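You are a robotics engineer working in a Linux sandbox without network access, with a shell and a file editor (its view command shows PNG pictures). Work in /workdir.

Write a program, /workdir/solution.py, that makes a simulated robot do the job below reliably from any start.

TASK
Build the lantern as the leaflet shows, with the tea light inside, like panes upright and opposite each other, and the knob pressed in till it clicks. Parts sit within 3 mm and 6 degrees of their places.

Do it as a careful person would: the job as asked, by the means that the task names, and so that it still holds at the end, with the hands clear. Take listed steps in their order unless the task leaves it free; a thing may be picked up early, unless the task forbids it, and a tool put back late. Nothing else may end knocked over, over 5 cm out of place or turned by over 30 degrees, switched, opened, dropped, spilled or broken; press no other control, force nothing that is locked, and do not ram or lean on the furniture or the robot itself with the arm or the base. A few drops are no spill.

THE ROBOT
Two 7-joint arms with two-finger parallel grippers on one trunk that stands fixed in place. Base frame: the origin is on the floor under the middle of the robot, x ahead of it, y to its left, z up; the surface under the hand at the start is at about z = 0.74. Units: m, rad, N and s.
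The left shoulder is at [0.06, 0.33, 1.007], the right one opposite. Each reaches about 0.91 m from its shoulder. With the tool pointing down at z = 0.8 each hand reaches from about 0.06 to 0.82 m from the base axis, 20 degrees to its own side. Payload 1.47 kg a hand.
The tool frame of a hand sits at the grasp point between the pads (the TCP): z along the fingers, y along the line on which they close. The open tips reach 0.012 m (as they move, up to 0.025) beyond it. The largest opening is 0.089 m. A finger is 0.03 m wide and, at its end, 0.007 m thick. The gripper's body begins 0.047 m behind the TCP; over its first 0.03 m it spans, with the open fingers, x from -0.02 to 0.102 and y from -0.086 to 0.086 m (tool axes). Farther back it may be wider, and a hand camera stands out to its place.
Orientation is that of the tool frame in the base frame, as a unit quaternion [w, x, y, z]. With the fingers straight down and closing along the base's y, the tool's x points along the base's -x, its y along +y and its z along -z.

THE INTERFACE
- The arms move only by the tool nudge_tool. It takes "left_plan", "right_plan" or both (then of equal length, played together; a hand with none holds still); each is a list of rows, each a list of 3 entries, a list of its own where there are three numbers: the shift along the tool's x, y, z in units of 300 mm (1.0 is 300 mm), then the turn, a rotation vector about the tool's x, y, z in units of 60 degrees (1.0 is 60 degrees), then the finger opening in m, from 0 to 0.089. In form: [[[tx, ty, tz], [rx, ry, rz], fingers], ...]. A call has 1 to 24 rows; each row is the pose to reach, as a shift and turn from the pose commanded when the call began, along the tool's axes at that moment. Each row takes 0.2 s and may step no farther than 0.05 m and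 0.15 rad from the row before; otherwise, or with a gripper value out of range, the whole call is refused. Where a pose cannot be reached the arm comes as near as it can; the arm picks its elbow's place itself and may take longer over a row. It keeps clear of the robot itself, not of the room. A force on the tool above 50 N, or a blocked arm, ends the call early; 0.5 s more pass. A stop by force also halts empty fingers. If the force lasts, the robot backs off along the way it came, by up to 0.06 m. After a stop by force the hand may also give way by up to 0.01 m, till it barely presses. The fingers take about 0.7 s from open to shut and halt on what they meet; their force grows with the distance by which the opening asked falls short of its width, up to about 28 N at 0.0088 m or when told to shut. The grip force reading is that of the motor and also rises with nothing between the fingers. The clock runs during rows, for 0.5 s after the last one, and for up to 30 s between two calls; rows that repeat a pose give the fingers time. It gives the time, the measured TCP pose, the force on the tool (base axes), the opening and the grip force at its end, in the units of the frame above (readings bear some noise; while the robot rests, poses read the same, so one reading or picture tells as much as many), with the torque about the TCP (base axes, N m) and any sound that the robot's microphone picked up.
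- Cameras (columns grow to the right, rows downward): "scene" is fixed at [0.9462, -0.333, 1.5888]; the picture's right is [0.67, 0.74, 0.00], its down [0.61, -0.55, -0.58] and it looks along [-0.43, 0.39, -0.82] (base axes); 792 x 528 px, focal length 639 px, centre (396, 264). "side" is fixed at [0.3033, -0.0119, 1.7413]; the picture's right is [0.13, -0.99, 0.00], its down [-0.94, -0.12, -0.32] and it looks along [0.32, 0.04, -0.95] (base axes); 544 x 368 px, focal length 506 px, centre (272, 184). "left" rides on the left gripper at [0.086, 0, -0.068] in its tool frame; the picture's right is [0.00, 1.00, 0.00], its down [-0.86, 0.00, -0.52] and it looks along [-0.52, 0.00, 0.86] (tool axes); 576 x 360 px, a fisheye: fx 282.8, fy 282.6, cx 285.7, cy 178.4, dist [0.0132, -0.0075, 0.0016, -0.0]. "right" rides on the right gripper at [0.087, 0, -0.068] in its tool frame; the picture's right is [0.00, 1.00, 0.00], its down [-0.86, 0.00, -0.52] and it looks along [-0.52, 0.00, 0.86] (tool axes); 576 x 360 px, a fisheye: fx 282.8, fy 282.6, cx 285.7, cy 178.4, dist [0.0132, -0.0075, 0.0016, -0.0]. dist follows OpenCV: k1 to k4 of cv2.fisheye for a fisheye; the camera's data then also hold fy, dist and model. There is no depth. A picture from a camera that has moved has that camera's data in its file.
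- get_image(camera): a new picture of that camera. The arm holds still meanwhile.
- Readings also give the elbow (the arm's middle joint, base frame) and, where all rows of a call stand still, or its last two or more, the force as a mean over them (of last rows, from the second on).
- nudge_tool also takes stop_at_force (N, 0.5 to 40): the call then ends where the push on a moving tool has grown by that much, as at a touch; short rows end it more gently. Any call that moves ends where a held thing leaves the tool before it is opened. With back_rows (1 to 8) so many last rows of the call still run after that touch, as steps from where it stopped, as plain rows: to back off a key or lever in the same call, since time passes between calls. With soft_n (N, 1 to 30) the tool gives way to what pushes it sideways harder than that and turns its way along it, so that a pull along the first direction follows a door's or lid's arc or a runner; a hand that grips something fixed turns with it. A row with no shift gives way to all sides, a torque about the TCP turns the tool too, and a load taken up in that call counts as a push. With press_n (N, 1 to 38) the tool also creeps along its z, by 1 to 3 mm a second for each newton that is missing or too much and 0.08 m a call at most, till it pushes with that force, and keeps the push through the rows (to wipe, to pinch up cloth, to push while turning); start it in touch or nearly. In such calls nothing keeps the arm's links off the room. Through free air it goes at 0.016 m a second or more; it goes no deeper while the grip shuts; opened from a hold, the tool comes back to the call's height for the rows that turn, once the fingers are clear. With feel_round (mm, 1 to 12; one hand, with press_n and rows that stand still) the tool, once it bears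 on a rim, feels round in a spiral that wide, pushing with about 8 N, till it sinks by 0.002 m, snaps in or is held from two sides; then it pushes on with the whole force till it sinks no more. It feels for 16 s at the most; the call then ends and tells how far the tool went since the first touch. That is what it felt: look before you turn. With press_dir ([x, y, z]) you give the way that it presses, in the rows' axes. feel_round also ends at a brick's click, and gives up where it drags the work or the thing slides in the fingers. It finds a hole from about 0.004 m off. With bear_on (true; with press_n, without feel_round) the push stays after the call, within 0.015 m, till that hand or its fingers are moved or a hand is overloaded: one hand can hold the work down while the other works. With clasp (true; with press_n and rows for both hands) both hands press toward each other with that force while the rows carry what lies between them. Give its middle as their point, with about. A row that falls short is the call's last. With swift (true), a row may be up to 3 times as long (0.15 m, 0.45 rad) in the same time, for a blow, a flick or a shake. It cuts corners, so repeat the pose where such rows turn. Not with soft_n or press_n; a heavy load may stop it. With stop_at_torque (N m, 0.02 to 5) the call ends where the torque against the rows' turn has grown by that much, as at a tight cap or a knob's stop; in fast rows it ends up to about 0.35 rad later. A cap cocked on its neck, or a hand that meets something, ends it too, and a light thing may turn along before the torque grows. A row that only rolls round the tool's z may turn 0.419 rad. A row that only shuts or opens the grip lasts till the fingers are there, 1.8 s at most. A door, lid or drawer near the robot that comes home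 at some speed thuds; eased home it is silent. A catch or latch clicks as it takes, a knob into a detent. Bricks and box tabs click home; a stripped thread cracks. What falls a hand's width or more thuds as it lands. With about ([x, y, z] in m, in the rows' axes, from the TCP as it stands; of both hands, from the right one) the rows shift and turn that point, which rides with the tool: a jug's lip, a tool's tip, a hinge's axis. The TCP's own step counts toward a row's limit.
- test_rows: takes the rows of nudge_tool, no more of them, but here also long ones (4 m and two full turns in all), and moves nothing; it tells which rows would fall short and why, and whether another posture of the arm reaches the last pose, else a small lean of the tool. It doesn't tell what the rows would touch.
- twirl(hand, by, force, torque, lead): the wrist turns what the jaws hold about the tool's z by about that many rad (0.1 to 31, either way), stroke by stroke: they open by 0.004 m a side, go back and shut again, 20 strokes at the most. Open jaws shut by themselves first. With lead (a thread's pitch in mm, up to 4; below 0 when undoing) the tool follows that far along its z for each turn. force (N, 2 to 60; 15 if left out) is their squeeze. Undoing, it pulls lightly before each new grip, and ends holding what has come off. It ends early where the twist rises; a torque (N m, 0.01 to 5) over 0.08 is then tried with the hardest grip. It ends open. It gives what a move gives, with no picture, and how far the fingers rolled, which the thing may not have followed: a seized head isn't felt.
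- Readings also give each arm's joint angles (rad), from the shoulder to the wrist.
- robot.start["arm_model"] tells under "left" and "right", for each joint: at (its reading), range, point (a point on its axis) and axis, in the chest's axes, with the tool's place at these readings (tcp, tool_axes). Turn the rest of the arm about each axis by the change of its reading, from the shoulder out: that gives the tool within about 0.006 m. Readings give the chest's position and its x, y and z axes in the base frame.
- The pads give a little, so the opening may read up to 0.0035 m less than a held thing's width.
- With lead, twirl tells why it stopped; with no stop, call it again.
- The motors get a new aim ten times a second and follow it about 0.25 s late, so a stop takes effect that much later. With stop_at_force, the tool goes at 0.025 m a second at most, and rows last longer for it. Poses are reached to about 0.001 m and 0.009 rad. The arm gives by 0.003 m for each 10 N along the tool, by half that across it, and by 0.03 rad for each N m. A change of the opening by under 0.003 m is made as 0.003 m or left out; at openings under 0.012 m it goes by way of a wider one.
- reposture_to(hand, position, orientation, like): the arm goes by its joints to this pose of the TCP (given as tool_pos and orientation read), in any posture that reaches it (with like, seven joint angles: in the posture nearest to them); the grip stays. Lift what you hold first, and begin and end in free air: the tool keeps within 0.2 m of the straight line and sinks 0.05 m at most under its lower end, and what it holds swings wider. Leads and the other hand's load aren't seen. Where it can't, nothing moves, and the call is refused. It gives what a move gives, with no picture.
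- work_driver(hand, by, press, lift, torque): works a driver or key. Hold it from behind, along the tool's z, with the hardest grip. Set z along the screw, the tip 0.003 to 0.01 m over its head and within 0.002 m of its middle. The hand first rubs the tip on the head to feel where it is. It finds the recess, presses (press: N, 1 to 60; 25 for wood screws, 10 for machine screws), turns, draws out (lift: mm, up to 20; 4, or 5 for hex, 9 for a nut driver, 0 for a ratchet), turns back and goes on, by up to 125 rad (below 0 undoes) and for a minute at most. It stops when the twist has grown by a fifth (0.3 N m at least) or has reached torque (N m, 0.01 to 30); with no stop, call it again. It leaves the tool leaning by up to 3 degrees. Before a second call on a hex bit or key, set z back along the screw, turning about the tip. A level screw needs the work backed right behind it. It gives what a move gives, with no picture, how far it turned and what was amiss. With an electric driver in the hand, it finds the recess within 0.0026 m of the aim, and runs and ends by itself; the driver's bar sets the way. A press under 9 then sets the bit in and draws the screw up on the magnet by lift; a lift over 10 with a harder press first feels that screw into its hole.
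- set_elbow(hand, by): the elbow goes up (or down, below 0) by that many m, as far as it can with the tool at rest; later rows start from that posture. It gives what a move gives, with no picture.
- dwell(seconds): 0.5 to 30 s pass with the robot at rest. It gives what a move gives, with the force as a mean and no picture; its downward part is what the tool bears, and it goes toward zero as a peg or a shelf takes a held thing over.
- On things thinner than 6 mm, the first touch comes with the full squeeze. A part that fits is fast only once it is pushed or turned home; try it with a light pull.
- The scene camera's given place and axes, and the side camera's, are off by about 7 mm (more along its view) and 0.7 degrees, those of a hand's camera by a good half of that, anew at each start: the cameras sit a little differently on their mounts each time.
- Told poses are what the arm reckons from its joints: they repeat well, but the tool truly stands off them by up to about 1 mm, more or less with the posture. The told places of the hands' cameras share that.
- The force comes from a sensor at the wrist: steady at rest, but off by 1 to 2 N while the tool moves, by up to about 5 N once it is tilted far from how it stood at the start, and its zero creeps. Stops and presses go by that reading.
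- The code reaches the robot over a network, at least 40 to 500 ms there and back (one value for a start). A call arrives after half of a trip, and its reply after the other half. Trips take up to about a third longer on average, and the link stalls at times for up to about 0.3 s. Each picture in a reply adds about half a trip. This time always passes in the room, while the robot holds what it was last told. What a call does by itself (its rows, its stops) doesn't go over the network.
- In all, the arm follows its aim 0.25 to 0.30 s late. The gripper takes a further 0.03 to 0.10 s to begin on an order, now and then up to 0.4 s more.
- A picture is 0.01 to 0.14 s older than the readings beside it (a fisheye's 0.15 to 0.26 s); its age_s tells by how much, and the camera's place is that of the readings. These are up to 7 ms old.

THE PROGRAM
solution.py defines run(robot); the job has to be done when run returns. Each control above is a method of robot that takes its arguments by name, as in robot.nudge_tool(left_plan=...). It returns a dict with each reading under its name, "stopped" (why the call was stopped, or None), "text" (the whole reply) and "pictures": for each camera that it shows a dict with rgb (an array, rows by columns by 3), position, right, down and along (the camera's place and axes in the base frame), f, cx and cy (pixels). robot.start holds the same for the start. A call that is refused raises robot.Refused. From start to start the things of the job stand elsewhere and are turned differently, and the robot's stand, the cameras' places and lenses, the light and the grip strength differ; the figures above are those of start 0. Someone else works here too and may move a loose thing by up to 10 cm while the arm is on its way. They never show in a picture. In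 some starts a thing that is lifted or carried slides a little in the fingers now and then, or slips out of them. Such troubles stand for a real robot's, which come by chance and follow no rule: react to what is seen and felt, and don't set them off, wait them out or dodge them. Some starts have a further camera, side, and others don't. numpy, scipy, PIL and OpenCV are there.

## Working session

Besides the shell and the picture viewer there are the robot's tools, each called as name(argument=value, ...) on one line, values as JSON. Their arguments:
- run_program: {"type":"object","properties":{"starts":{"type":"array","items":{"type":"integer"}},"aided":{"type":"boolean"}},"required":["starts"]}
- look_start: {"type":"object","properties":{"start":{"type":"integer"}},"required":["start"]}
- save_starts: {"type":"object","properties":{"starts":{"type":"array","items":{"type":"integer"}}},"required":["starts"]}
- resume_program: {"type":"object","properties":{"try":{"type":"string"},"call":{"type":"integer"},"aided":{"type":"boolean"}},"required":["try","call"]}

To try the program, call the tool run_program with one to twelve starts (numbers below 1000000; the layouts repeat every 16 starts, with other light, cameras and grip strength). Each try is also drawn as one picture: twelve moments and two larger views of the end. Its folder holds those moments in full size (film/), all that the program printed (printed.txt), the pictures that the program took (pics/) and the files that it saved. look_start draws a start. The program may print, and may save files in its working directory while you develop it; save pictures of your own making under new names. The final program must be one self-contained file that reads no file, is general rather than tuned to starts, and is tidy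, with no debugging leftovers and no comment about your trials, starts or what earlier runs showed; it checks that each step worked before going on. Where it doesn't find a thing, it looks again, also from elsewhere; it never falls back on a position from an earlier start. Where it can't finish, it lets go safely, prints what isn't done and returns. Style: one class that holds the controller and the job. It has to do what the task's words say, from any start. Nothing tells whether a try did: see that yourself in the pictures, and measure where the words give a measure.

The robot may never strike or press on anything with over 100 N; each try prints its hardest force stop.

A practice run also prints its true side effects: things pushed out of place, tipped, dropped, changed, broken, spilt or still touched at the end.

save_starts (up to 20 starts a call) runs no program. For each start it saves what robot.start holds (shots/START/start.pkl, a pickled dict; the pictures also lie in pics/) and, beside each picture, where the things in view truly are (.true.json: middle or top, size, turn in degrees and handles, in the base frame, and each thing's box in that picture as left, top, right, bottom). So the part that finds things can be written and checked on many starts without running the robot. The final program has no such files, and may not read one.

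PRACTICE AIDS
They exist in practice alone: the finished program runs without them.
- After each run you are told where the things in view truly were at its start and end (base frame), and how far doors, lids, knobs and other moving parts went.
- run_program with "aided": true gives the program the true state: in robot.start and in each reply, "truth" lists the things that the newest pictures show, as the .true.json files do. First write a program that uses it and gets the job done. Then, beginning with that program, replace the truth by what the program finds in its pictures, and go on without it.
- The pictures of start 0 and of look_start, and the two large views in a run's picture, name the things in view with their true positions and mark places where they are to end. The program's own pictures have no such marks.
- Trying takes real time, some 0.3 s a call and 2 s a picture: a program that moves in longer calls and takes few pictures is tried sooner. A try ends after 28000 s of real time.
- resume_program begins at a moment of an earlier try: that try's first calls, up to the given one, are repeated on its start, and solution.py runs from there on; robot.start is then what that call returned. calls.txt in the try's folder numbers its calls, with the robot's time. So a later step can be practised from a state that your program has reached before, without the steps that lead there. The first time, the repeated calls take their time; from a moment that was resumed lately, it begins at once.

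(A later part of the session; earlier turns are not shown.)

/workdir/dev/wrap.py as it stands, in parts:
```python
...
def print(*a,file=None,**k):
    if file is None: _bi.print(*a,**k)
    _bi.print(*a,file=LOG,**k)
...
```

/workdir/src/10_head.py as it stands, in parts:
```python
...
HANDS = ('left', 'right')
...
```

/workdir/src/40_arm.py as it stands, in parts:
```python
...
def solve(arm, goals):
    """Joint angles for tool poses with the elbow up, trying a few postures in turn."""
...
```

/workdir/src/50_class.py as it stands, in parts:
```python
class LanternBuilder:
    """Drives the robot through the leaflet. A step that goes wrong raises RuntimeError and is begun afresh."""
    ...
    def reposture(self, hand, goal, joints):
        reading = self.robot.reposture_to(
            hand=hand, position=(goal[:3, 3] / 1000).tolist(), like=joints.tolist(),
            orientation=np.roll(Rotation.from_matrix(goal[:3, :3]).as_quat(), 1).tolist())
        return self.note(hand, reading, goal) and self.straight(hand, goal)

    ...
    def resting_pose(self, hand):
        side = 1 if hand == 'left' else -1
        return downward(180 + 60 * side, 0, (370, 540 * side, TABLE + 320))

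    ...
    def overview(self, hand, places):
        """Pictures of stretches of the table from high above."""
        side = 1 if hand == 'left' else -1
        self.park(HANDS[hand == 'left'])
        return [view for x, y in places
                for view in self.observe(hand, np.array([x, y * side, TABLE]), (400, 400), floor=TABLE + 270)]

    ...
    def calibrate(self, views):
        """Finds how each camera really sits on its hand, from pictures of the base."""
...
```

```bash
cd /workdir && cat src/60_job.py; cat dev/wrap.py; cat build.sh
```

```text
    def survey(self):
        views = self.overview('left', [(600, 450), (600, 250), (600, 50)]) + self.overview('right', [(600, 300), (600, 100)])
        if not self.calibrated:
            self.calibrate(views)
        self.take_stock(views)

    def loose(self, name):
        return [thing for thing in self.things if thing.kind == name and not any(thing is slot.part for slot in self.slots)]

    # ---- Choosing grasps

    def effort(self, hand, tools, rise):
        """The cost of tool poses that the hand must also reach from above, and their postures; NaN out of reach."""
        _, first, index = np.unique(tools.reshape(-1, 16).round(2) + 0.0, axis=0, return_index=True, return_inverse=True)
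        distinct, arm = tools.reshape(-1, 4, 4)[first], self.arms[hand]
        low, high = np.full((2, len(first), 7), np.nan)
        upright = lean_of(distinct) < 103
        low[upright] = solve(arm, distinct[upright])
        reached = ~np.isnan(low[:, 0])
        if reached.any():
            high[reached] = solve_from(arm, raised(rise) @ distinct[reached], low[reached])
        costs = np.maximum(strain(low), strain(high)) + 0.3 * lean_of(distinct)
        return costs[index].reshape(tools.shape[:-2]), low[index].reshape(*tools.shape[:-2], 7)

    def crowding(self, part, tool, opening):
        """The cost of having the open hand at a pose among the other things."""
        obstacles, pieces = self.scenery(part), gripper(tool, opening)
        if gap_between(pieces, obstacles, 2) < 0.6:
            return np.inf
        gap = min(gap_between(gripper(tool @ raised(-back), opening), obstacles, 8) for back in (7, 40))
        return 6 * (8 - gap) + 2 * overreach(pieces)

    def plan(self, part, goals, hands=HANDS):
        """The best hand and grasp for bringing a part to any one of some poses, or None."""
        spec = KINDS[part.kind]
        grasps = [grasp for grasp in spec.grasps if lean_of(part.pose @ grasp.tool) < 62]
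        holds, options = np.array([grasp.tool for grasp in grasps]), []
        for hand in hands:
            (pick, first), (place, second) = (self.effort(hand, part.pose @ holds, 45),
                                              self.effort(hand, np.array(goals)[:, None] @ holds, spec.depth + 20))
            costs = pick + place + [grasp.cost for grasp in grasps] + 1.5 * abs(first - second).max(2)
            options += [(costs[g, k], hand, g, k) for g, k in np.argwhere(np.isfinite(costs))]
        best, at_pick = None, {}
        for cost, hand, g, k in sorted(options):
            if best is not None and cost >= best.cost:
                break
            grasp, tool = grasps[k], part.pose @ holds[k]
            if k not in at_pick:
                fits = part is self.base or gap_between(gripper(tool, grasp.opening), [part], 2) > 0.5
                at_pick[k] = self.crowding(part, tool, grasp.opening) if fits else np.inf
            cost += at_pick[k]
            if cost < (best.cost if best else np.inf):
                cost += self.crowding(part, goals[g] @ holds[k], grasp.width + 9)
            if cost < (best.cost if best else np.inf):
                best = Record(cost=cost, hand=hand, grasp=grasp, goal=g)
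        return best

    def stretch(self, hand, point):
        return norm((point - self.arms[hand].points[0])[..., :2], axis=-1)

    def building_spot(self):
        """Where the base should stand: in easy reach of both hands, apart from the other things, near where it is."""
        if max(self.stretch(hand, self.base.pose[:3, 3]) for hand in HANDS) < 655:
            return None
        turn = turn_of(self.base.pose)[2]
        spots = np.array([self.base.pose] + [yawed(turn + yaw, (x, y, TABLE)) for x in range(455, 640, 12)
                                             for y in range(-180, 181, 12) for yaw in (0, -14, 14, -28, 28)])
        points = np.vstack([moved(thing.pose, thing.shape.skin[:120]) for thing in self.scenery(self.base)])
        gaps = np.array([abs(moved(inv(spot), points)[:, :2]).max(1).min() - 60 for spot in spots])
        costs = (np.maximum(0, np.maximum(*[self.stretch(hand, spots[:, :3, 3]) for hand in HANDS]) - 600)
                 + 2 * np.maximum(0, 45 - gaps) + 1000 * (gaps < 12) + 0.1 * norm((spots - spots[0])[:, :3, 3], axis=1)
                 + 0.2 * abs(turn_of(inv(spots[0]) @ spots)[:, 2]))
        return spots[costs.argmin()] if costs.min() < costs[0] - 35 else None

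    # ---- Taking and putting

    def examine(self, part):
        """Measures a loose part from close by. Returns the views."""
        hand = min(HANDS, key=lambda side: self.stretch(side, part.pose[:3, 3]))
        self.park(HANDS[hand == 'left'])
        views = self.inspect(hand, part)
        if self.measure(part, views, (7, 4, 2, 2)) < 0.45:
            raise RuntimeError(f'the {part.kind} is not where it was seen')
        if part.kind == 'post':
            while groove_turn(part, self.things, views)[1] < 0.7 and len(views) < 5:
                views = self.inspect(hand, part, (190,), views)
                self.measure(part, views)
            turn, certainty = groove_turn(part, self.things, views)
            print('grooves', turn, round(certainty, 2))
            part.pose = part.pose @ yawed(turn)
        return views

    def take(self, hand, part, grasp, views):
        self.park(HANDS[hand == 'left'])
        self.jaws[hand] = grasp.opening
        self.travel(hand, part.pose @ grasp.tool @ raised(-40))
        view = self.look(hand)
        if self.measure(Record(**vars(part)), [view], (3, 2), (1, 1, 0.3, 0.3, 0.3, 1)) < 0.3:
            raise RuntimeError(f'the {part.kind} is not where it was seen')
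        self.measure(part, views + [view], (3, 2), (1.5, 1.5, 0.5, 0.5, 0.5, 2))
        goal = part.pose @ grasp.tool
        self.straight(hand, goal @ raised(-30))
        self.straight(hand, goal, 3, stop_at_force=5)
        if norm((self.tool(hand) - goal)[:3, 3]) > 3:
            raise RuntimeError(f'the fingers met something before the {part.kind}')
        self.set_jaws(hand, 0)
        if abs(self.width(hand) - grasp.width + 1) > 3.2 or self.width(hand) < 1:
            raise RuntimeError(f'the fingers did not close on the {part.kind}')
        off = inv(self.tool(hand)) @ part.pose @ grasp.tool
        part.grip = pose(off[:3, 3] * (1, 0, 1), turn_of(off) * (0, 1, 0)) @ inv(grasp.tool)
        part.origin, part.width, part.pose = part.pose, self.width(hand), self.tool(hand) @ part.grip
        self.held[hand] = part
        self.straight(hand, raised(8 if part is self.base else 30) @ self.aim[hand], 6)

    def seat(self, slot):
        """The pose for a slot, taken from the parts that it will touch."""
        under = {'red pane': 'post', 'green pane': 'post', 'frame': 'post', 'roof': 'frame', 'knob': 'roof'}.get(slot.kind)
        bearers = [other for other in self.slots if other.kind == under and norm((other.pose - slot.pose)[:2, 3]) < 65]
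        if not bearers:
            return self.base.pose @ slot.pose, []
        corners = np.array(slab(12, 12, 0, 0))
        nominal = np.vstack([moved(self.base.pose @ other.pose, corners + (0, 0, other.part.shape.high[2])) for other in bearers])
        actual = np.vstack([moved(other.part.pose, corners + (0, 0, other.part.shape.high[2])) for other in bearers])
        a, b = ((points - points.mean(0)) @ (1, 1j, 0) for points in (nominal, actual))
        shift = pose(actual.mean(0) * (1, 1, 0)) @ yawed(np.angle(b @ a.conj(), deg=True)) @ pose(-nominal.mean(0) * (1, 1, 0))
        return shift @ self.base.pose @ slot.pose, [other.part for other in bearers]

    def watch(self, hand):
        """Brings the free hand to where its camera sees the foot of the held part from the side."""
        helper, part = HANDS[hand == 'left'], self.held[hand]
        self.jaws[helper] = 89.0
        self.travel(helper, *self.vantages(helper, part.pose[:3, 3], 235, (-16, -26, -36), subject=part, shun=0.5,
                                           across=np.cross(self.tool(hand)[:3, 1], (0, 0, 1))))

    def sight(self, hand):
        """Pictures from both hands. The lantern is measured in the first one; the second is made to agree with it."""
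        own, side = self.look(hand), self.look(HANDS[hand == 'left'])
        carry(self.lantern(), levelled(self.base.pose, TABLE))
        fit(self.lantern(), self.things, [own], (2, 2, 0.7, 0.1, 0.1, 1.5), (6, 3, 2), axes=self.base.pose)
        before = self.base.pose
        agreement = fit(self.lantern(), self.things, [side], (3, 3, 1.5, 0.3, 0.3, 1.5), (8, 4, 2, 2), axes=before)
        carry(self.lantern() + [side], before)
        if agreement < 0.4:
            raise RuntimeError('the lantern is not where it was seen')
        return [own, side]

    def line_up(self, hand, goal):
        """Brings the held part's foot over a goal. The joints settle a little differently at each approach."""
        part, wish = self.held[hand], goal
        self.straight(hand, wish @ inv(part.grip), 5)
        for allowed in (0.35, 0.4, 0.45, 0.5, 0.6):
            miss = (goal - part.pose)[:3, 3] * (1, 1, 0)
            if norm(miss) < allowed:
                break
            wish = pose(0.5 * miss) @ wish
            self.follow(hand, [raised(rise) @ wish @ inv(part.grip) for rise in (5, 5, 0, 0)])

    def sink(self, hand, depth, force=4):
        """Lowers the hand until it meets something, gently at both ends of the way."""
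        drops = [0.0]
        while drops[-1] < depth:
            drops.append(drops[-1] + (5 if 12 < drops[-1] < depth - 18 else 1.3))
        self.follow(hand, [raised(-drop) @ self.aim[hand] for drop in drops[1:]], stop_at_force=force)

    def release(self, hand):
        part, self.held[hand] = self.held[hand], None
        self.set_jaws(hand, min(89, part.width + 10))
        self.straight(hand, self.aim[hand] @ raised(-40), 8)

    def put(self, hand, slot, turn):
        part, spec = self.held[hand], KINDS[slot.kind]
        self.travel(hand, raised(spec.depth + 14) @ self.seat(slot)[0] @ yawed(turn) @ inv(part.grip))
        self.watch(hand)
        for across in [(0, 0), (0, 0), (0, 1), (0, -1), (1, 0), (-1, 0), (1, 1), (-1, -1), (1, -1), (-1, 1)]:
            views = self.sight(hand)
            for bearer in self.seat(slot)[1]:
                fit([bearer], self.things, views, (0.5, 0.5, 0.1, 0.3, 0.3, 1), (3, 2), axes=bearer.pose)
            fit([part], self.things, views, (2, 0.4, 5, 0.4, 1.5, 0.4), (10, 5, 2, 2), axes=self.tool(hand))
            part.grip = inv(self.tool(hand)) @ part.pose
            goal = self.seat(slot)[0] @ yawed(turn)
            aside = unit(self.tool(hand)[:3, 1] * (1, 1, 0))
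            shift = spec.play * (across[0] * np.cross(aside, (0, 0, 1)) + across[1] * aside)
            self.line_up(hand, pose(shift) @ raised(spec.depth + 3) @ goal)
            short = 8 if slot.kind.endswith('pane') else 0
            self.sink(hand, spec.depth + (3 - short if short else 9), 4 if short else 8)
            height = (part.pose - goal)[2, 3] - short
            print('height', round(height, 1))
            if height < min(4, spec.depth / 2) or (slot.kind == 'knob' and height < 4.5):
                break
            self.straight(hand, raised(spec.depth + 6 - height - short) @ self.aim[hand], 8)
        else:
            raise RuntimeError(f'the {part.kind} does not go in')
        self.release(hand)
        part.pose, slot.part = goal @ yawed(-turn), None
        views = self.sight(hand)
        part.pose = self.seat(slot)[0]
        agreement = self.measure(part, views, (5, 3, 2), (1, 1, 2, 1, 1, 1.5))
        print('placed', part.kind, round(agreement, 2), (inv(self.base.pose @ slot.pose) @ part.pose)[:3, 3].round(1))
        slot.part = part

    def set_down(self, hand, goal):
        part = self.held[hand]
        self.travel(hand, raised(8) @ goal @ inv(part.grip))
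        self.sink(hand, 14)
        self.release(hand)

    def move_base(self, spot):
        views = self.examine(self.base)
        choice = self.plan(self.base, [spot @ yawed(turn) for turn in QUARTERS])
        self.take(choice.hand, self.base, choice.grasp, views)
        self.set_down(choice.hand, spot @ yawed(QUARTERS[choice.goal]))
        self.examine(self.base)

    def add(self, name):
        """Fetches a part and puts it into one of the open slots of its kind."""
        if not self.loose(name):
            raise RuntimeError(f'no {name} is to be seen')
        part = min(self.loose(name), key=lambda thing: min(self.stretch(hand, thing.pose[:3, 3]) for hand in HANDS))
        views = self.examine(part)
        ways = [(slot, turn) for slot in self.slots if slot.kind == name and slot.part is None for turn in KINDS[name].turns]
        choice = self.plan(part, [self.seat(slot)[0] @ yawed(turn) for slot, turn in ways])
        if choice is None:
            raise RuntimeError(f'no grasp brings the {name} to its place')
        self.take(choice.hand, part, choice.grasp, views)
        self.put(choice.hand, *ways[choice.goal])

    def press_knob(self):
        knob = self.slots[-1].part
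        tools = np.array([downward(yaw, 0, moved(knob.pose, (0, 0, 24 + finger_tip(0) + 12))) for yaw in range(0, 360, 20)])
        costs = np.array([self.effort(hand, tools, 20)[0] for hand in HANDS])
        side, k = np.unravel_index(np.nanargmin(costs), costs.shape)
        hand = HANDS[side]
        self.park(HANDS[hand == 'left'])
        self.jaws[hand] = 0.0
        self.travel(hand, tools[k])
        self.sink(hand, 16, 3)
        for force in (10, 18, 26, 33, 38):
            self.follow(hand, [self.aim[hand]] * 8, press_n=force)
        self.straight(hand, raised(40) @ self.aim[hand], 8)
        self.clicked = True

    def build(self):
        for hand in HANDS:
            goal = self.resting_pose(hand)
            self.reposture(hand, goal, solve(self.arms[hand], goal[None])[0])
        self.survey()
        spot = self.building_spot()
        if spot is not None:
            self.move_base(spot)
        for slot in self.slots:
            self.add(slot.kind)
        self.press_knob()
        for hand in HANDS:
            self.park(hand)


def run(robot):
    LanternBuilder(robot).build()

# ---------------- dev wrapper
import pickle as _pk, time as _tm, builtins as _bi, traceback as _tb
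LOG=open('log.txt','w',buffering=1)
np.set_printoptions(precision=2,suppress=True,linewidth=220)
_T=[]
_NM={'base':'lantern base','post':'grooved post','tea light':'battery tea light','red pane':'red star pane','green pane':'green tree pane','frame':'top frame','roof':'lantern roof','knob':'brass knob'}
def _err(t):
    mid=moved(t.pose,t.shape.middle); c=[x for x in _T if x['name']==_NM.get(t.kind,t.kind)]
    if not c: return ''
    x=min(c,key=lambda x:norm(np.array(x['centre'])*1000-mid)); yaw=np.degrees(np.arctan2(t.pose[1,0],t.pose[0,0])); per=360 if t.kind=='post' else 90
    return f" ERR {mid-np.array(x['centre'])*1000} yaw {(yaw-x['yaw']+per/2)%per-per/2:.1f} tilt {np.degrees(np.arccos(min(1,t.pose[2,2]))):.1f}/{x.get('tilt')}"
class _Rec:
    def __init__(s,r): s._r=r; s.start=r.start; s.Refused=r.Refused; s.n=0; s.f=open('calls.pkl','wb'); s.t=r.start['t']; s._dump(('start',{},r.start))
    def _dump(s,x): _pk.dump(x,s.f); s.f.flush()
    def __getattr__(s,name):
        fn=getattr(s._r,name)
        def call(**kw):
            s.n+=1
            try: r=fn(**kw)
            except s.Refused as e:
                s._dump((name,kw,str(e))); print(f'#{s.n} {name} REFUSED {e}',file=LOG); raise
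            s._dump((name,kw,r)); s.t=r.get('t',s.t)
            if name=='get_image' and r.get('truth'): _T[:]=r['truth']
            h=kw.get('hand') or kw.get('camera') or ('left' if 'left_plan' in kw else 'right')
            if name=='get_image': print(f'#{s.n} pic {h}',file=LOG)
            else:
                ex=[l for l in r['text'].split('\n') if not l.startswith(('left_','right_','t:','chest','stopped','left joints allow','right joints allow'))]
                print(f"#{s.n} t={s.t} {name} {h} n={len(kw.get(h+'_plan',[]))} {({k:v for k,v in kw.items() if k not in('left_plan','right_plan','hand','position','orientation','like')})} p={np.array(r[h+'_tool_pos'])*1000} w={r[h+'_width']*1000:.1f} F={r[h+'_wrist_force']} {str(r['stopped'])[:90] if r['stopped'] else ''} {ex if ex else ''}",file=LOG)
            return r
        return call
_fit=fit
_FITS=open('fits.pkl','wb'); _REC=[]
def fit(group,scenery,views,spread,*a,**k):
    before=[t.pose.copy() for t in group]; vp=[v.pose.copy() for v in views]
    p=group[0].pose.copy(); q=_fit(group,scenery,views,spread,*a,**k); d=group[0].pose
    _pk.dump(dict(kinds=[t.kind for t in group],before=before,after=[t.pose.copy() for t in group],views=[(v.n,p) for v,p in zip(views,vp)],scenery=[(t.kind,t.pose.copy()) for t in scenery if not any(t is g for g in group)],spread=spread,a=a,k=k,q=q,n=_REC[0].n),_FITS); _FITS.flush()
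    if spread[0]>2e-3: print(f"      fit {group[0].kind}{'+' if len(group)>1 else ''} v={len(views)} q={q:.2f} at {d[:3,3]} moved {(d-p)[:3,3]} turned {turn_of(d@inv(p))}"+_err(group[0]),file=LOG)
    return q
def print(*a,file=None,**k):
    if file is None: _bi.print(*a,**k)
    _bi.print(*a,file=LOG,**k)
def _trace(name):
    f=getattr(LanternBuilder,name,None)
    if f is None: return
    def g(self,*a,**k):
        t=_tm.process_time(); print(f"> {name} {[getattr(x,'kind',x) for x in a if isinstance(x,(str,Record)) and not hasattr(x,'tool')]}",file=LOG)
        r=f(self,*a,**k)
        print(f"< {name} {_tm.process_time()-t:.1f}s {r if isinstance(r,(float,bool,np.floating)) else (r.hand,round(r.cost),r.goal,round(float(lean_of(a[0].pose@r.grasp.tool)))) if name=='plan' and r else [(t.kind,t.pose[:3,3].round().tolist()) for t in self.things] if name=='take_stock' else ''}",file=LOG); return r
    setattr(LanternBuilder,name,g)
for _n in 'take put plan survey calibrate take_stock press_knob hand_over examine move_base add set_down'.split(): _trace(_n)
_look=LanternBuilder.look
def _lk(self,hand):
    v=_look(self,hand); v.n=_REC[0].n; return v
LanternBuilder.look=_lk
_run=run
def run(robot):
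    t=_tm.time(); r=_Rec(robot); _REC.append(r); _run(r); print('real',round(_tm.time()-t),'cpu',round(_tm.process_time()))
#!/bin/bash
# build.sh [experiment.py] : dev build with logging; build.sh final : clean build
cd /workdir
if [ "$1" = final ]; then cat src/[0-9]*.py > solution.py; else cat src/[0-9]*.py $1 dev/wrap.py > solution.py; fi
python -c "import ast;ast.parse(open('solution.py').read())"
```

View /workdir/start0/pics/000_scene.png

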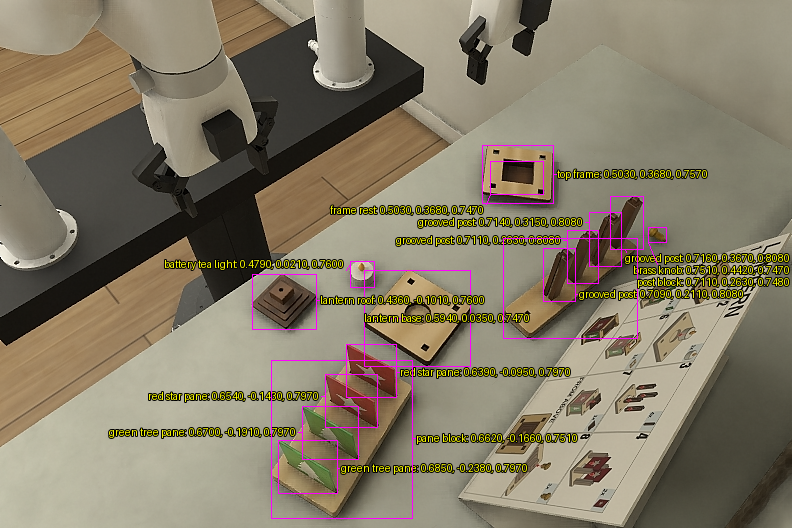

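```bash
cd /workdir && cat dev/replay.py dev/t_common.py dev/lg.sh dev/pics.py; ls runs/012_start10 runs/012_start10/pics | head -30
```

```text
from t_common import *
def calls(d):
    out=[]
    with open(d+'/calls.pkl','rb') as f:
        while True:
            try: out.append(pickle.load(f))
            except EOFError: return out
class Fake:
    Refused=ValueError
    def __init__(s,start): s.start=start
    def get_image(s,camera): return s.pic
def views_of(d,mount=None,only=None):
    C=calls(d); fk=Fake(C[0][2]); b=LanternBuilder(fk); V={}
    if mount: b.mount=mount
    for n,(name,kw,r) in enumerate(C):
        if isinstance(r,str): continue
        if name=='get_image':
            if only is not None and n not in only: continue
            fk.pic=r; v=b.look(kw['camera']); v.rgb=r['pictures'][kw['camera']]['rgb']; v.n=n; v.truth=r.get('truth'); v.tool=b.tool(kw['camera']); V[n]=v
        elif 'left_tool_pos' in r: b.reading=r
    return b,V
def truth_of(s):
    import json
    T=[]
    for f in glob.glob(f'/workdir/shots/{s%16}/pics/*.true.json'):
        j=json.load(open(f)); T+= j if isinstance(j,list) else j.get('things',j.get('truth'))
    return from_truth(T)
def calibrated(d,only=None):
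    C=calls(d); N=[n for n,c in enumerate(C) if c[0]=='get_image'][:20]
    fx=d+'/mount.pkl'
    if not os.path.exists(fx):
        b,V=views_of(d,only=N[10:]); T=from_truth([t for v in V.values() for t in v.truth or []]) or truth_of(int(d.split('start')[-1])); base=[t for t in T if t.kind=='base'][0]; m={}
        for h in HANDS:
            m[h]=np.eye(4); fit([base],[],[v for v in V.values() if v.hand==h],(8,8,0.3,0.1,0.1,4),(14,9,5,3,2,2),mount=m[h])
        pickle.dump(m,open(fx,'wb'))
    return views_of(d,pickle.load(open(fx,'rb')),only)
def fits_of(d):
    out=[]
    with open(d+'/fits.pkl','rb') as f:
        while True:
            try: out.append(pickle.load(f))
            except EOFError: return out
def scene_of(d,F,V=None):
    V=V or views_of(d,only=[n for n,_ in F['views']])[1]; vs=[]
    for n,p in F['views']: v=Record(**vars(V[n])); v.pose=p; vs.append(v)
    mk=lambda k,p:Record(kind=k,shape=SHAPES[k],pose=p)
    return [mk(k,p) for k,p in zip(F['kinds'],F['before'])],[mk(k,p) for k,p in F['scenery']],vs
def fitpic(v,group,scenery,sc=4,r=300,cls=False):
    im=cv2.resize(classpic(v) if cls else (255*(v.rgb[:,:,::-1]/255.)**0.7).astype(np.uint8),None,fx=sc,fy=sc,interpolation=cv2.INTER_CUBIC)
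    for t in group:
        P,N,Cc=expected_edges(v,t,group+scenery)
        if len(P)<2: continue
        px=project(v,P); off,lk,_=trace_edges(v,px,N,Cc,4)
        for u,n,o,l in zip(px,N,off,lk):
            f=lambda x:tuple(np.round((x+0.5)*sc-0.5).astype(int).tolist())
            if l>0.3: cv2.line(im,f(u),f(u+o*n),(0,255,255),1)
            cv2.circle(im,f(u),2,(255,255,0) if l>0.3 else (255,0,255),-1)
    c=project(v,moved(group[0].pose,group[0].shape.middle))*sc
    return cv2.getRectSubPix(im,(2*r,2*r),tuple(map(float,c)))
import sys,pickle,glob,time,os
import numpy as np, cv2
np.set_printoptions(precision=2,suppress=True,linewidth=220)
def loadsrc(g,upto='99'):
    exec(compile(''.join(open(f).read() for f in sorted(glob.glob('/workdir/src/[0-9]*.py')) if os.path.basename(f)[:2]<=upto),'core','exec'),g)
loadsrc(globals(),os.environ.get('UPTO','99'))
NAMES={'lantern base':'base','grooved post':'post','battery tea light':'tea light','red star pane':'red pane','green tree pane':'green pane','top frame':'frame','lantern roof':'roof','brass knob':'knob','frame rest':'frame rest','post block':'post block','pane block':'pane block'}
def from_truth(T):
    out=[]
    for t in T:
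        k=NAMES.get(t['name'])
        if not k: continue
        f=SHAPES[k]; c=np.array(t['centre'])*1000
        P=yawed(t['yaw'],c)
        if k=='knob': P=P@pose(turn=(0,t['tilt'],0))
        P=P@pose(-f.middle)
        if any(o.kind==k and norm(o.pose[:3,3]-P[:3,3])<8 for o in out): continue
        out.append(Record(kind=k,shape=f,pose=P,t=t))
    return out
def rawview(f,h=None):
    r=pickle.load(open(f,'rb')); h,pic=list(r['pictures'].items())[0]
    told=np.eye(4); told[:3,:3]=Rotation.from_matrix(np.column_stack([pic['right'],pic['down'],pic['along']])).as_matrix(); told[:3,3]=np.array(pic['position'])*1000
    fx=os.path.dirname(f)+f'/fix_{h}.npy'; x=np.load(fx) if os.path.exists(fx) else np.zeros(6)
    return Record(told=told,pose=told@pose(x[:3]*1000,np.degrees(x[3:])),focal=np.array([pic['f'],pic['fy']]),centre=np.array([pic['cx'],pic['cy']]),lens=np.r_[np.array(pic['dist'])[::-1],1],rgb=pic['rgb'],r=r,hand=h)
def overlay(v,things,sc=3,crop=None,rgb=None):
    im=(255*((v.rgb if rgb is None else rgb)[:,:,::-1]/255.)**0.7).astype(np.uint8); im=cv2.resize(im,None,fx=sc,fy=sc,interpolation=cv2.INTER_CUBIC)
    for t in things:
        P=moved(t.pose,t.shape.edges[:,:3]); d=P-v.pose[:3,3]; dep,_=cast(things,v.pose[:3,3],unit(d))
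        for u in project(v,P[dep>norm(d,axis=1)-0.5]):
            if abs(u).max()<2000: cv2.circle(im,tuple(np.round((u+0.5)*sc-0.5).astype(int).tolist()),1,(255,255,0),-1)
    if crop is not None:
        c=(project(v,np.array(crop[0],float))*sc).astype(int); r=crop[1]
        im=cv2.getRectSubPix(im,(2*r,2*r),tuple(map(float,c)))
    return im
def mont(ims,cols,out='/workdir/view/a.png'):
    H=max(i.shape[0] for i in ims);W=max(i.shape[1] for i in ims); rows=(len(ims)+cols-1)//cols
    o=np.zeros((rows*H,cols*W,3),np.uint8)
    for k,i in enumerate(ims): o[(k//cols)*H:(k//cols)*H+i.shape[0],(k%cols)*W:(k%cols)*W+i.shape[1]]=i
    cv2.imwrite(out,o)
def fullview(f,nofix=False):
    v=rawview(f); st=v.r['state']; h=v.hand
    if nofix: v.pose=v.told.copy()
    q=st[h+'_orientation']; tool=pose(np.array(st[h+'_tool_pos'])*1000); tool[:3,:3]=Rotation.from_quat(q,scalar_first=True).as_matrix()
    v.tool=tool; v.rig=gripper(tool,st[h+'_width']*1000,False); read_colours(v,v.rgb); return v
PAL=np.array([(80,200,255),(20,60,140),(0,0,255),(0,200,0),(255,255,255),(0,255,255),(90,90,90),(120,0,120)],float)
def classpic(v):
    B=v.belief.copy(); B[...,PLAIN]-=B[...,WHITE]; im=np.clip(B@PAL,0,255).astype(np.uint8); im[v.hidden]=im[v.hidden]//2+np.array([100,30,0],np.uint8); return im
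def alltruth(d):
    T0=pickle.load(open(d+'truth.pkl','rb'))
    for f in glob.glob(d+'s[lr]*.pkl')+glob.glob(d+'c[lr]*.pkl'): T0+=pickle.load(open(f,'rb')).get('truth',[])
    return from_truth(T0)
#!/bin/bash
# lg.sh run from-pattern [n]: condensed log
awk -v pat="$2" '$0~pat{f=1} f' /workdir/runs/$1/log.txt | grep -v "^< \(add\|take\|put\|examine\)\|^> \(plan\|examine\)" | sed -e 's/nudge_tool //; s/ {} / /; s/stopped in row \([0-9]*\).*by as much as.*/STOP\1/; s/  */ /g; s/\[ /[/g; s/ \]/]/g' | cut -c1-${4:-170} | head -${3:-80}
from replay import *
# pics.py run cols scale n[:x0,y0,x1,y1] ...
C=calls('runs/'+sys.argv[1]); ims=[]
for a in sys.argv[4:]:
    n,_,c=a.partition(':'); i=list(C[int(n)][2]['pictures'].values())[0]['rgb'][:,:,::-1]
    if c: x0,y0,x1,y1=map(int,c.split(',')); i=i[y0:y1,x0:x1]
    i=cv2.resize((255*(i/255.)**0.7).astype(np.uint8),None,fx=float(sys.argv[3]),fy=float(sys.argv[3]),interpolation=cv2.INTER_CUBIC); cv2.putText(i,n,(4,14),0,0.5,(255,255,0),1); ims.append(i)
mont(ims,int(sys.argv[2]))
runs/012_start10:
calls.pkl
calls.txt
film
film.png
fits.pkl
log.txt
pics
printed.txt
solution.py

runs/012_start10/pics:
000_left.json
000_left.png
000_right.json
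000_right.png
000_scene.json
000_scene.png
000_side.json
000_side.png
007_left.json
007_left.png
010_left.json
010_left.png
012_left.json
012_left.png
015_left.json
015_left.png
017_left.json
017_left.png
```

```bash
cd /workdir && cat dev/exp_survey.py; dev/lg.sh 012_start10 "take_stock" 12 400 | cut -c1-600; grep -n "^#" runs/012_start10/log.txt | sed -n '1,60p' | cut -c1-150 | tail -22
```

```text
def run(robot):
    b=LanternBuilder(robot)
    for hand in HANDS:
        goal=b.resting_pose(hand); b.reposture(hand,goal,solve(b.arms[hand],goal[None])[0])
    views=b.overview('left',[(600,450),(600,250),(600,50)])+b.overview('right',[(600,300),(600,100)])
    try: b.calibrate(views)
    except RuntimeError as e: print('CAL FAIL',e)
    b.take_stock(views)
    print([(t.kind,t.pose[:3,3].round().tolist()) for t in b.things],file=LOG)
    print({k:b.missing(k) for k in KINDS if b.missing(k)})
    b.park('right')
    for t in [t for t in b.things if t.kind=='post'][:2]:
        V=b.inspect('left',t); print(round(b.measure(t,V),2),groove_turn(t,b.things,V),round(turn_of(t.pose)[2]),t.pose[:3,3].round())
> take_stock []
 fit frame v=13 q=0.85 at [521.53 308.83 753.] moved [-0.03 0.63 -0.37] turned [-0.49 -0.45 -0.34] ERR [-1.46 -0.16 -0.5] yaw -0.3 tilt 0.2/0
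 fit base v=12 q=0.94 at [700.55 -18.03 739.39] moved [0.75 -0.4 -0.52] turned [-0.09 0.42 -0.38] ERR [-0.42 -0.02 -0.58] yaw -0.1 tilt 0.2/0
 fit post v=12 q=0.67 at [671.03 201.9 755.58] moved [-0.06 1.41 -0.9] turned [0.11 -0.11 9.26] ERR [-1.2 -0.18 0.08] yaw -89.8 tilt 0.3/0
 fit post v=12 q=0.66 at [686.1 356.76 755.76] moved [0.67 -0.81 -0.03] turned [0.19 -0.16 8.58] ERR [0.06 -0.3 0.26] yaw -0.8 tilt 0.1/0
 fit post v=12 q=0.59 at [681.03 305.29 755.51] moved [-0.36 0.55 0.89] turned [-0.46 0.22 21.04] ERR [-0.03 -0.72 0.01] yaw -90.4 tilt 0.1/0
 fit post v=12 q=0.75 at [676.11 253.23 755.77] moved [-0.5 0.88 -0.52] turned [0.11 0.05 28.25] ERR [-1.1 -0.66 0.27] yaw -0.4 tilt 0.3/0
 fit red pane v=11 q=0.50 at [585.03 -147.6 744.36] moved [2.25 4.05 -1.32] turned [2.36 -1.53 -0.71] ERR [0.85 -1.59 -0.64] yaw 0.6 tilt 0.2/2
 fit red pane v=12 q=0.49 at [603.09 -194.6 745.02] moved [3.36 1.77 -1.61] turned [0.82 -2.13 0.39] ERR [0.82 -1.42 0.02] yaw -0.1 tilt 0.4/2
 fit green pane v=11 q=0.41 at [637.77 -285.05 744.15] moved [1.07 2.16 -1.45] turned [1.51 -1.08 -1.44] ERR [0.37 -0.25 -0.87] yaw -1.3 tilt 1.5/2
 fit green pane v=11 q=0.24 at [629.69 -286.62 745.44] moved [2.21 0.44 0.61] turned [0.35 -0.72 -1.11] ERR [-8.37 -3.73 0.35] yaw 5.8 tilt 3.4/2
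 fit green pane v=11 q=0.25 at [610.95 -273.02 743.37] moved [1.91 5.79 -1.25] turned [3.03 -1.38 2.14] ERR [-27.63 10.08 -1.71] yaw 18.8 tilt 3.3/2
42:#39 t=96.4 nudge_tool right n=23 {} p=[ 368.7 -540.3 1058.2] w=88.8 F=[0.1, 0.0, 0.1]  
43:#40 t=102.2 nudge_tool left n=24 {} p=[698.4 -16.9 961.7] w=88.8 F=[-0.4, 0.1, -0.3]  
44:#41 pic left
45:#42 t=107.2 nudge_tool left n=18 {} p=[685.9  69.1 942.2] w=88.8 F=[-0.3, 0.0, -0.3]  
46:#43 pic left
47:#44 t=113.5 nudge_tool left n=24 {} p=[647.3  -9.9 926.1] w=88.8 F=[-0.3, 0.1, -0.1]  
48:#45 t=117.0 nudge_tool left n=13 {} p=[630.4 -43.9 926. ] w=88.8 F=[-0.6, 0.0, -0.4]  
49:#46 t=118.9 reposture_to left n=0 {} p=[630.  -43.6 926.5] w=88.8 F=[-0.4, 0.1, -0.4]  
50:#47 t=120.1 nudge_tool left n=2 {} p=[629.1 -44.4 926.8] w=88.8 F=[-0.5, 0.0, -0.3]  
51:#48 pic left
52:#49 t=122.6 nudge_tool left n=5 {} p=[612.7 -18.1 942.4] w=88.8 F=[-0.4, 0.0, -0.1]  
53:#50 pic left
54:#51 t=127.7 nudge_tool left n=18 {} p=[699.4 -15.2 961.9] w=88.8 F=[-0.4, -0.2, -0.1]  
55:#52 pic left
84:#53 t=148.2 nudge_tool left n=23 {} p=[ 370.6  539.6 1059.6] w=88.8 F=[-0.2, 0.1, 0.1]  
85:#54 t=153.9 nudge_tool right n=23 {} p=[675.  -27.9 847.3] w=88.8 F=[-0.2, 0.2, 0.2]  
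86:#55 pic right
87:#56 t=158.7 nudge_tool right n=16 {} p=[703.4 -37.1 849.8] w=88.8 F=[-0.5, 0.3, -0.3]  
88:#57 pic right
94:#58 t=165.4 nudge_tool right n=24 {} p=[665.6 -24.6 810.1] w=52.9 F=[0.2, 0.2, -0.1]  
95:#59 t=166.6 nudge_tool right n=2 {} p=[665.4 -24.5 810.1] w=52.9 F=[-0.2, 0.3, -0.1]  
96:#60 pic right
```

```bash
cd /workdir && cat > dev/exp_survey.py <<'E'

def run(robot):
    b=LanternBuilder(robot)
    for hand in HANDS:
        goal=b.resting_pose(hand); b.reposture(hand,goal,solve(b.arms[hand],goal[None])[0])
    views=b.overview('left',[(600,450),(600,250),(600,50)])+b.overview('right',[(600,300),(600,100)])
    try: b.calibrate(views)
    except RuntimeError as e: print('CAL FAIL',e)
    _pk.dump(dict(mount=b.mount,views=[v.n for v in views]),open('survey.pkl','wb'))
E
./build.sh dev/exp_survey.py
```

```text
(no output)
```

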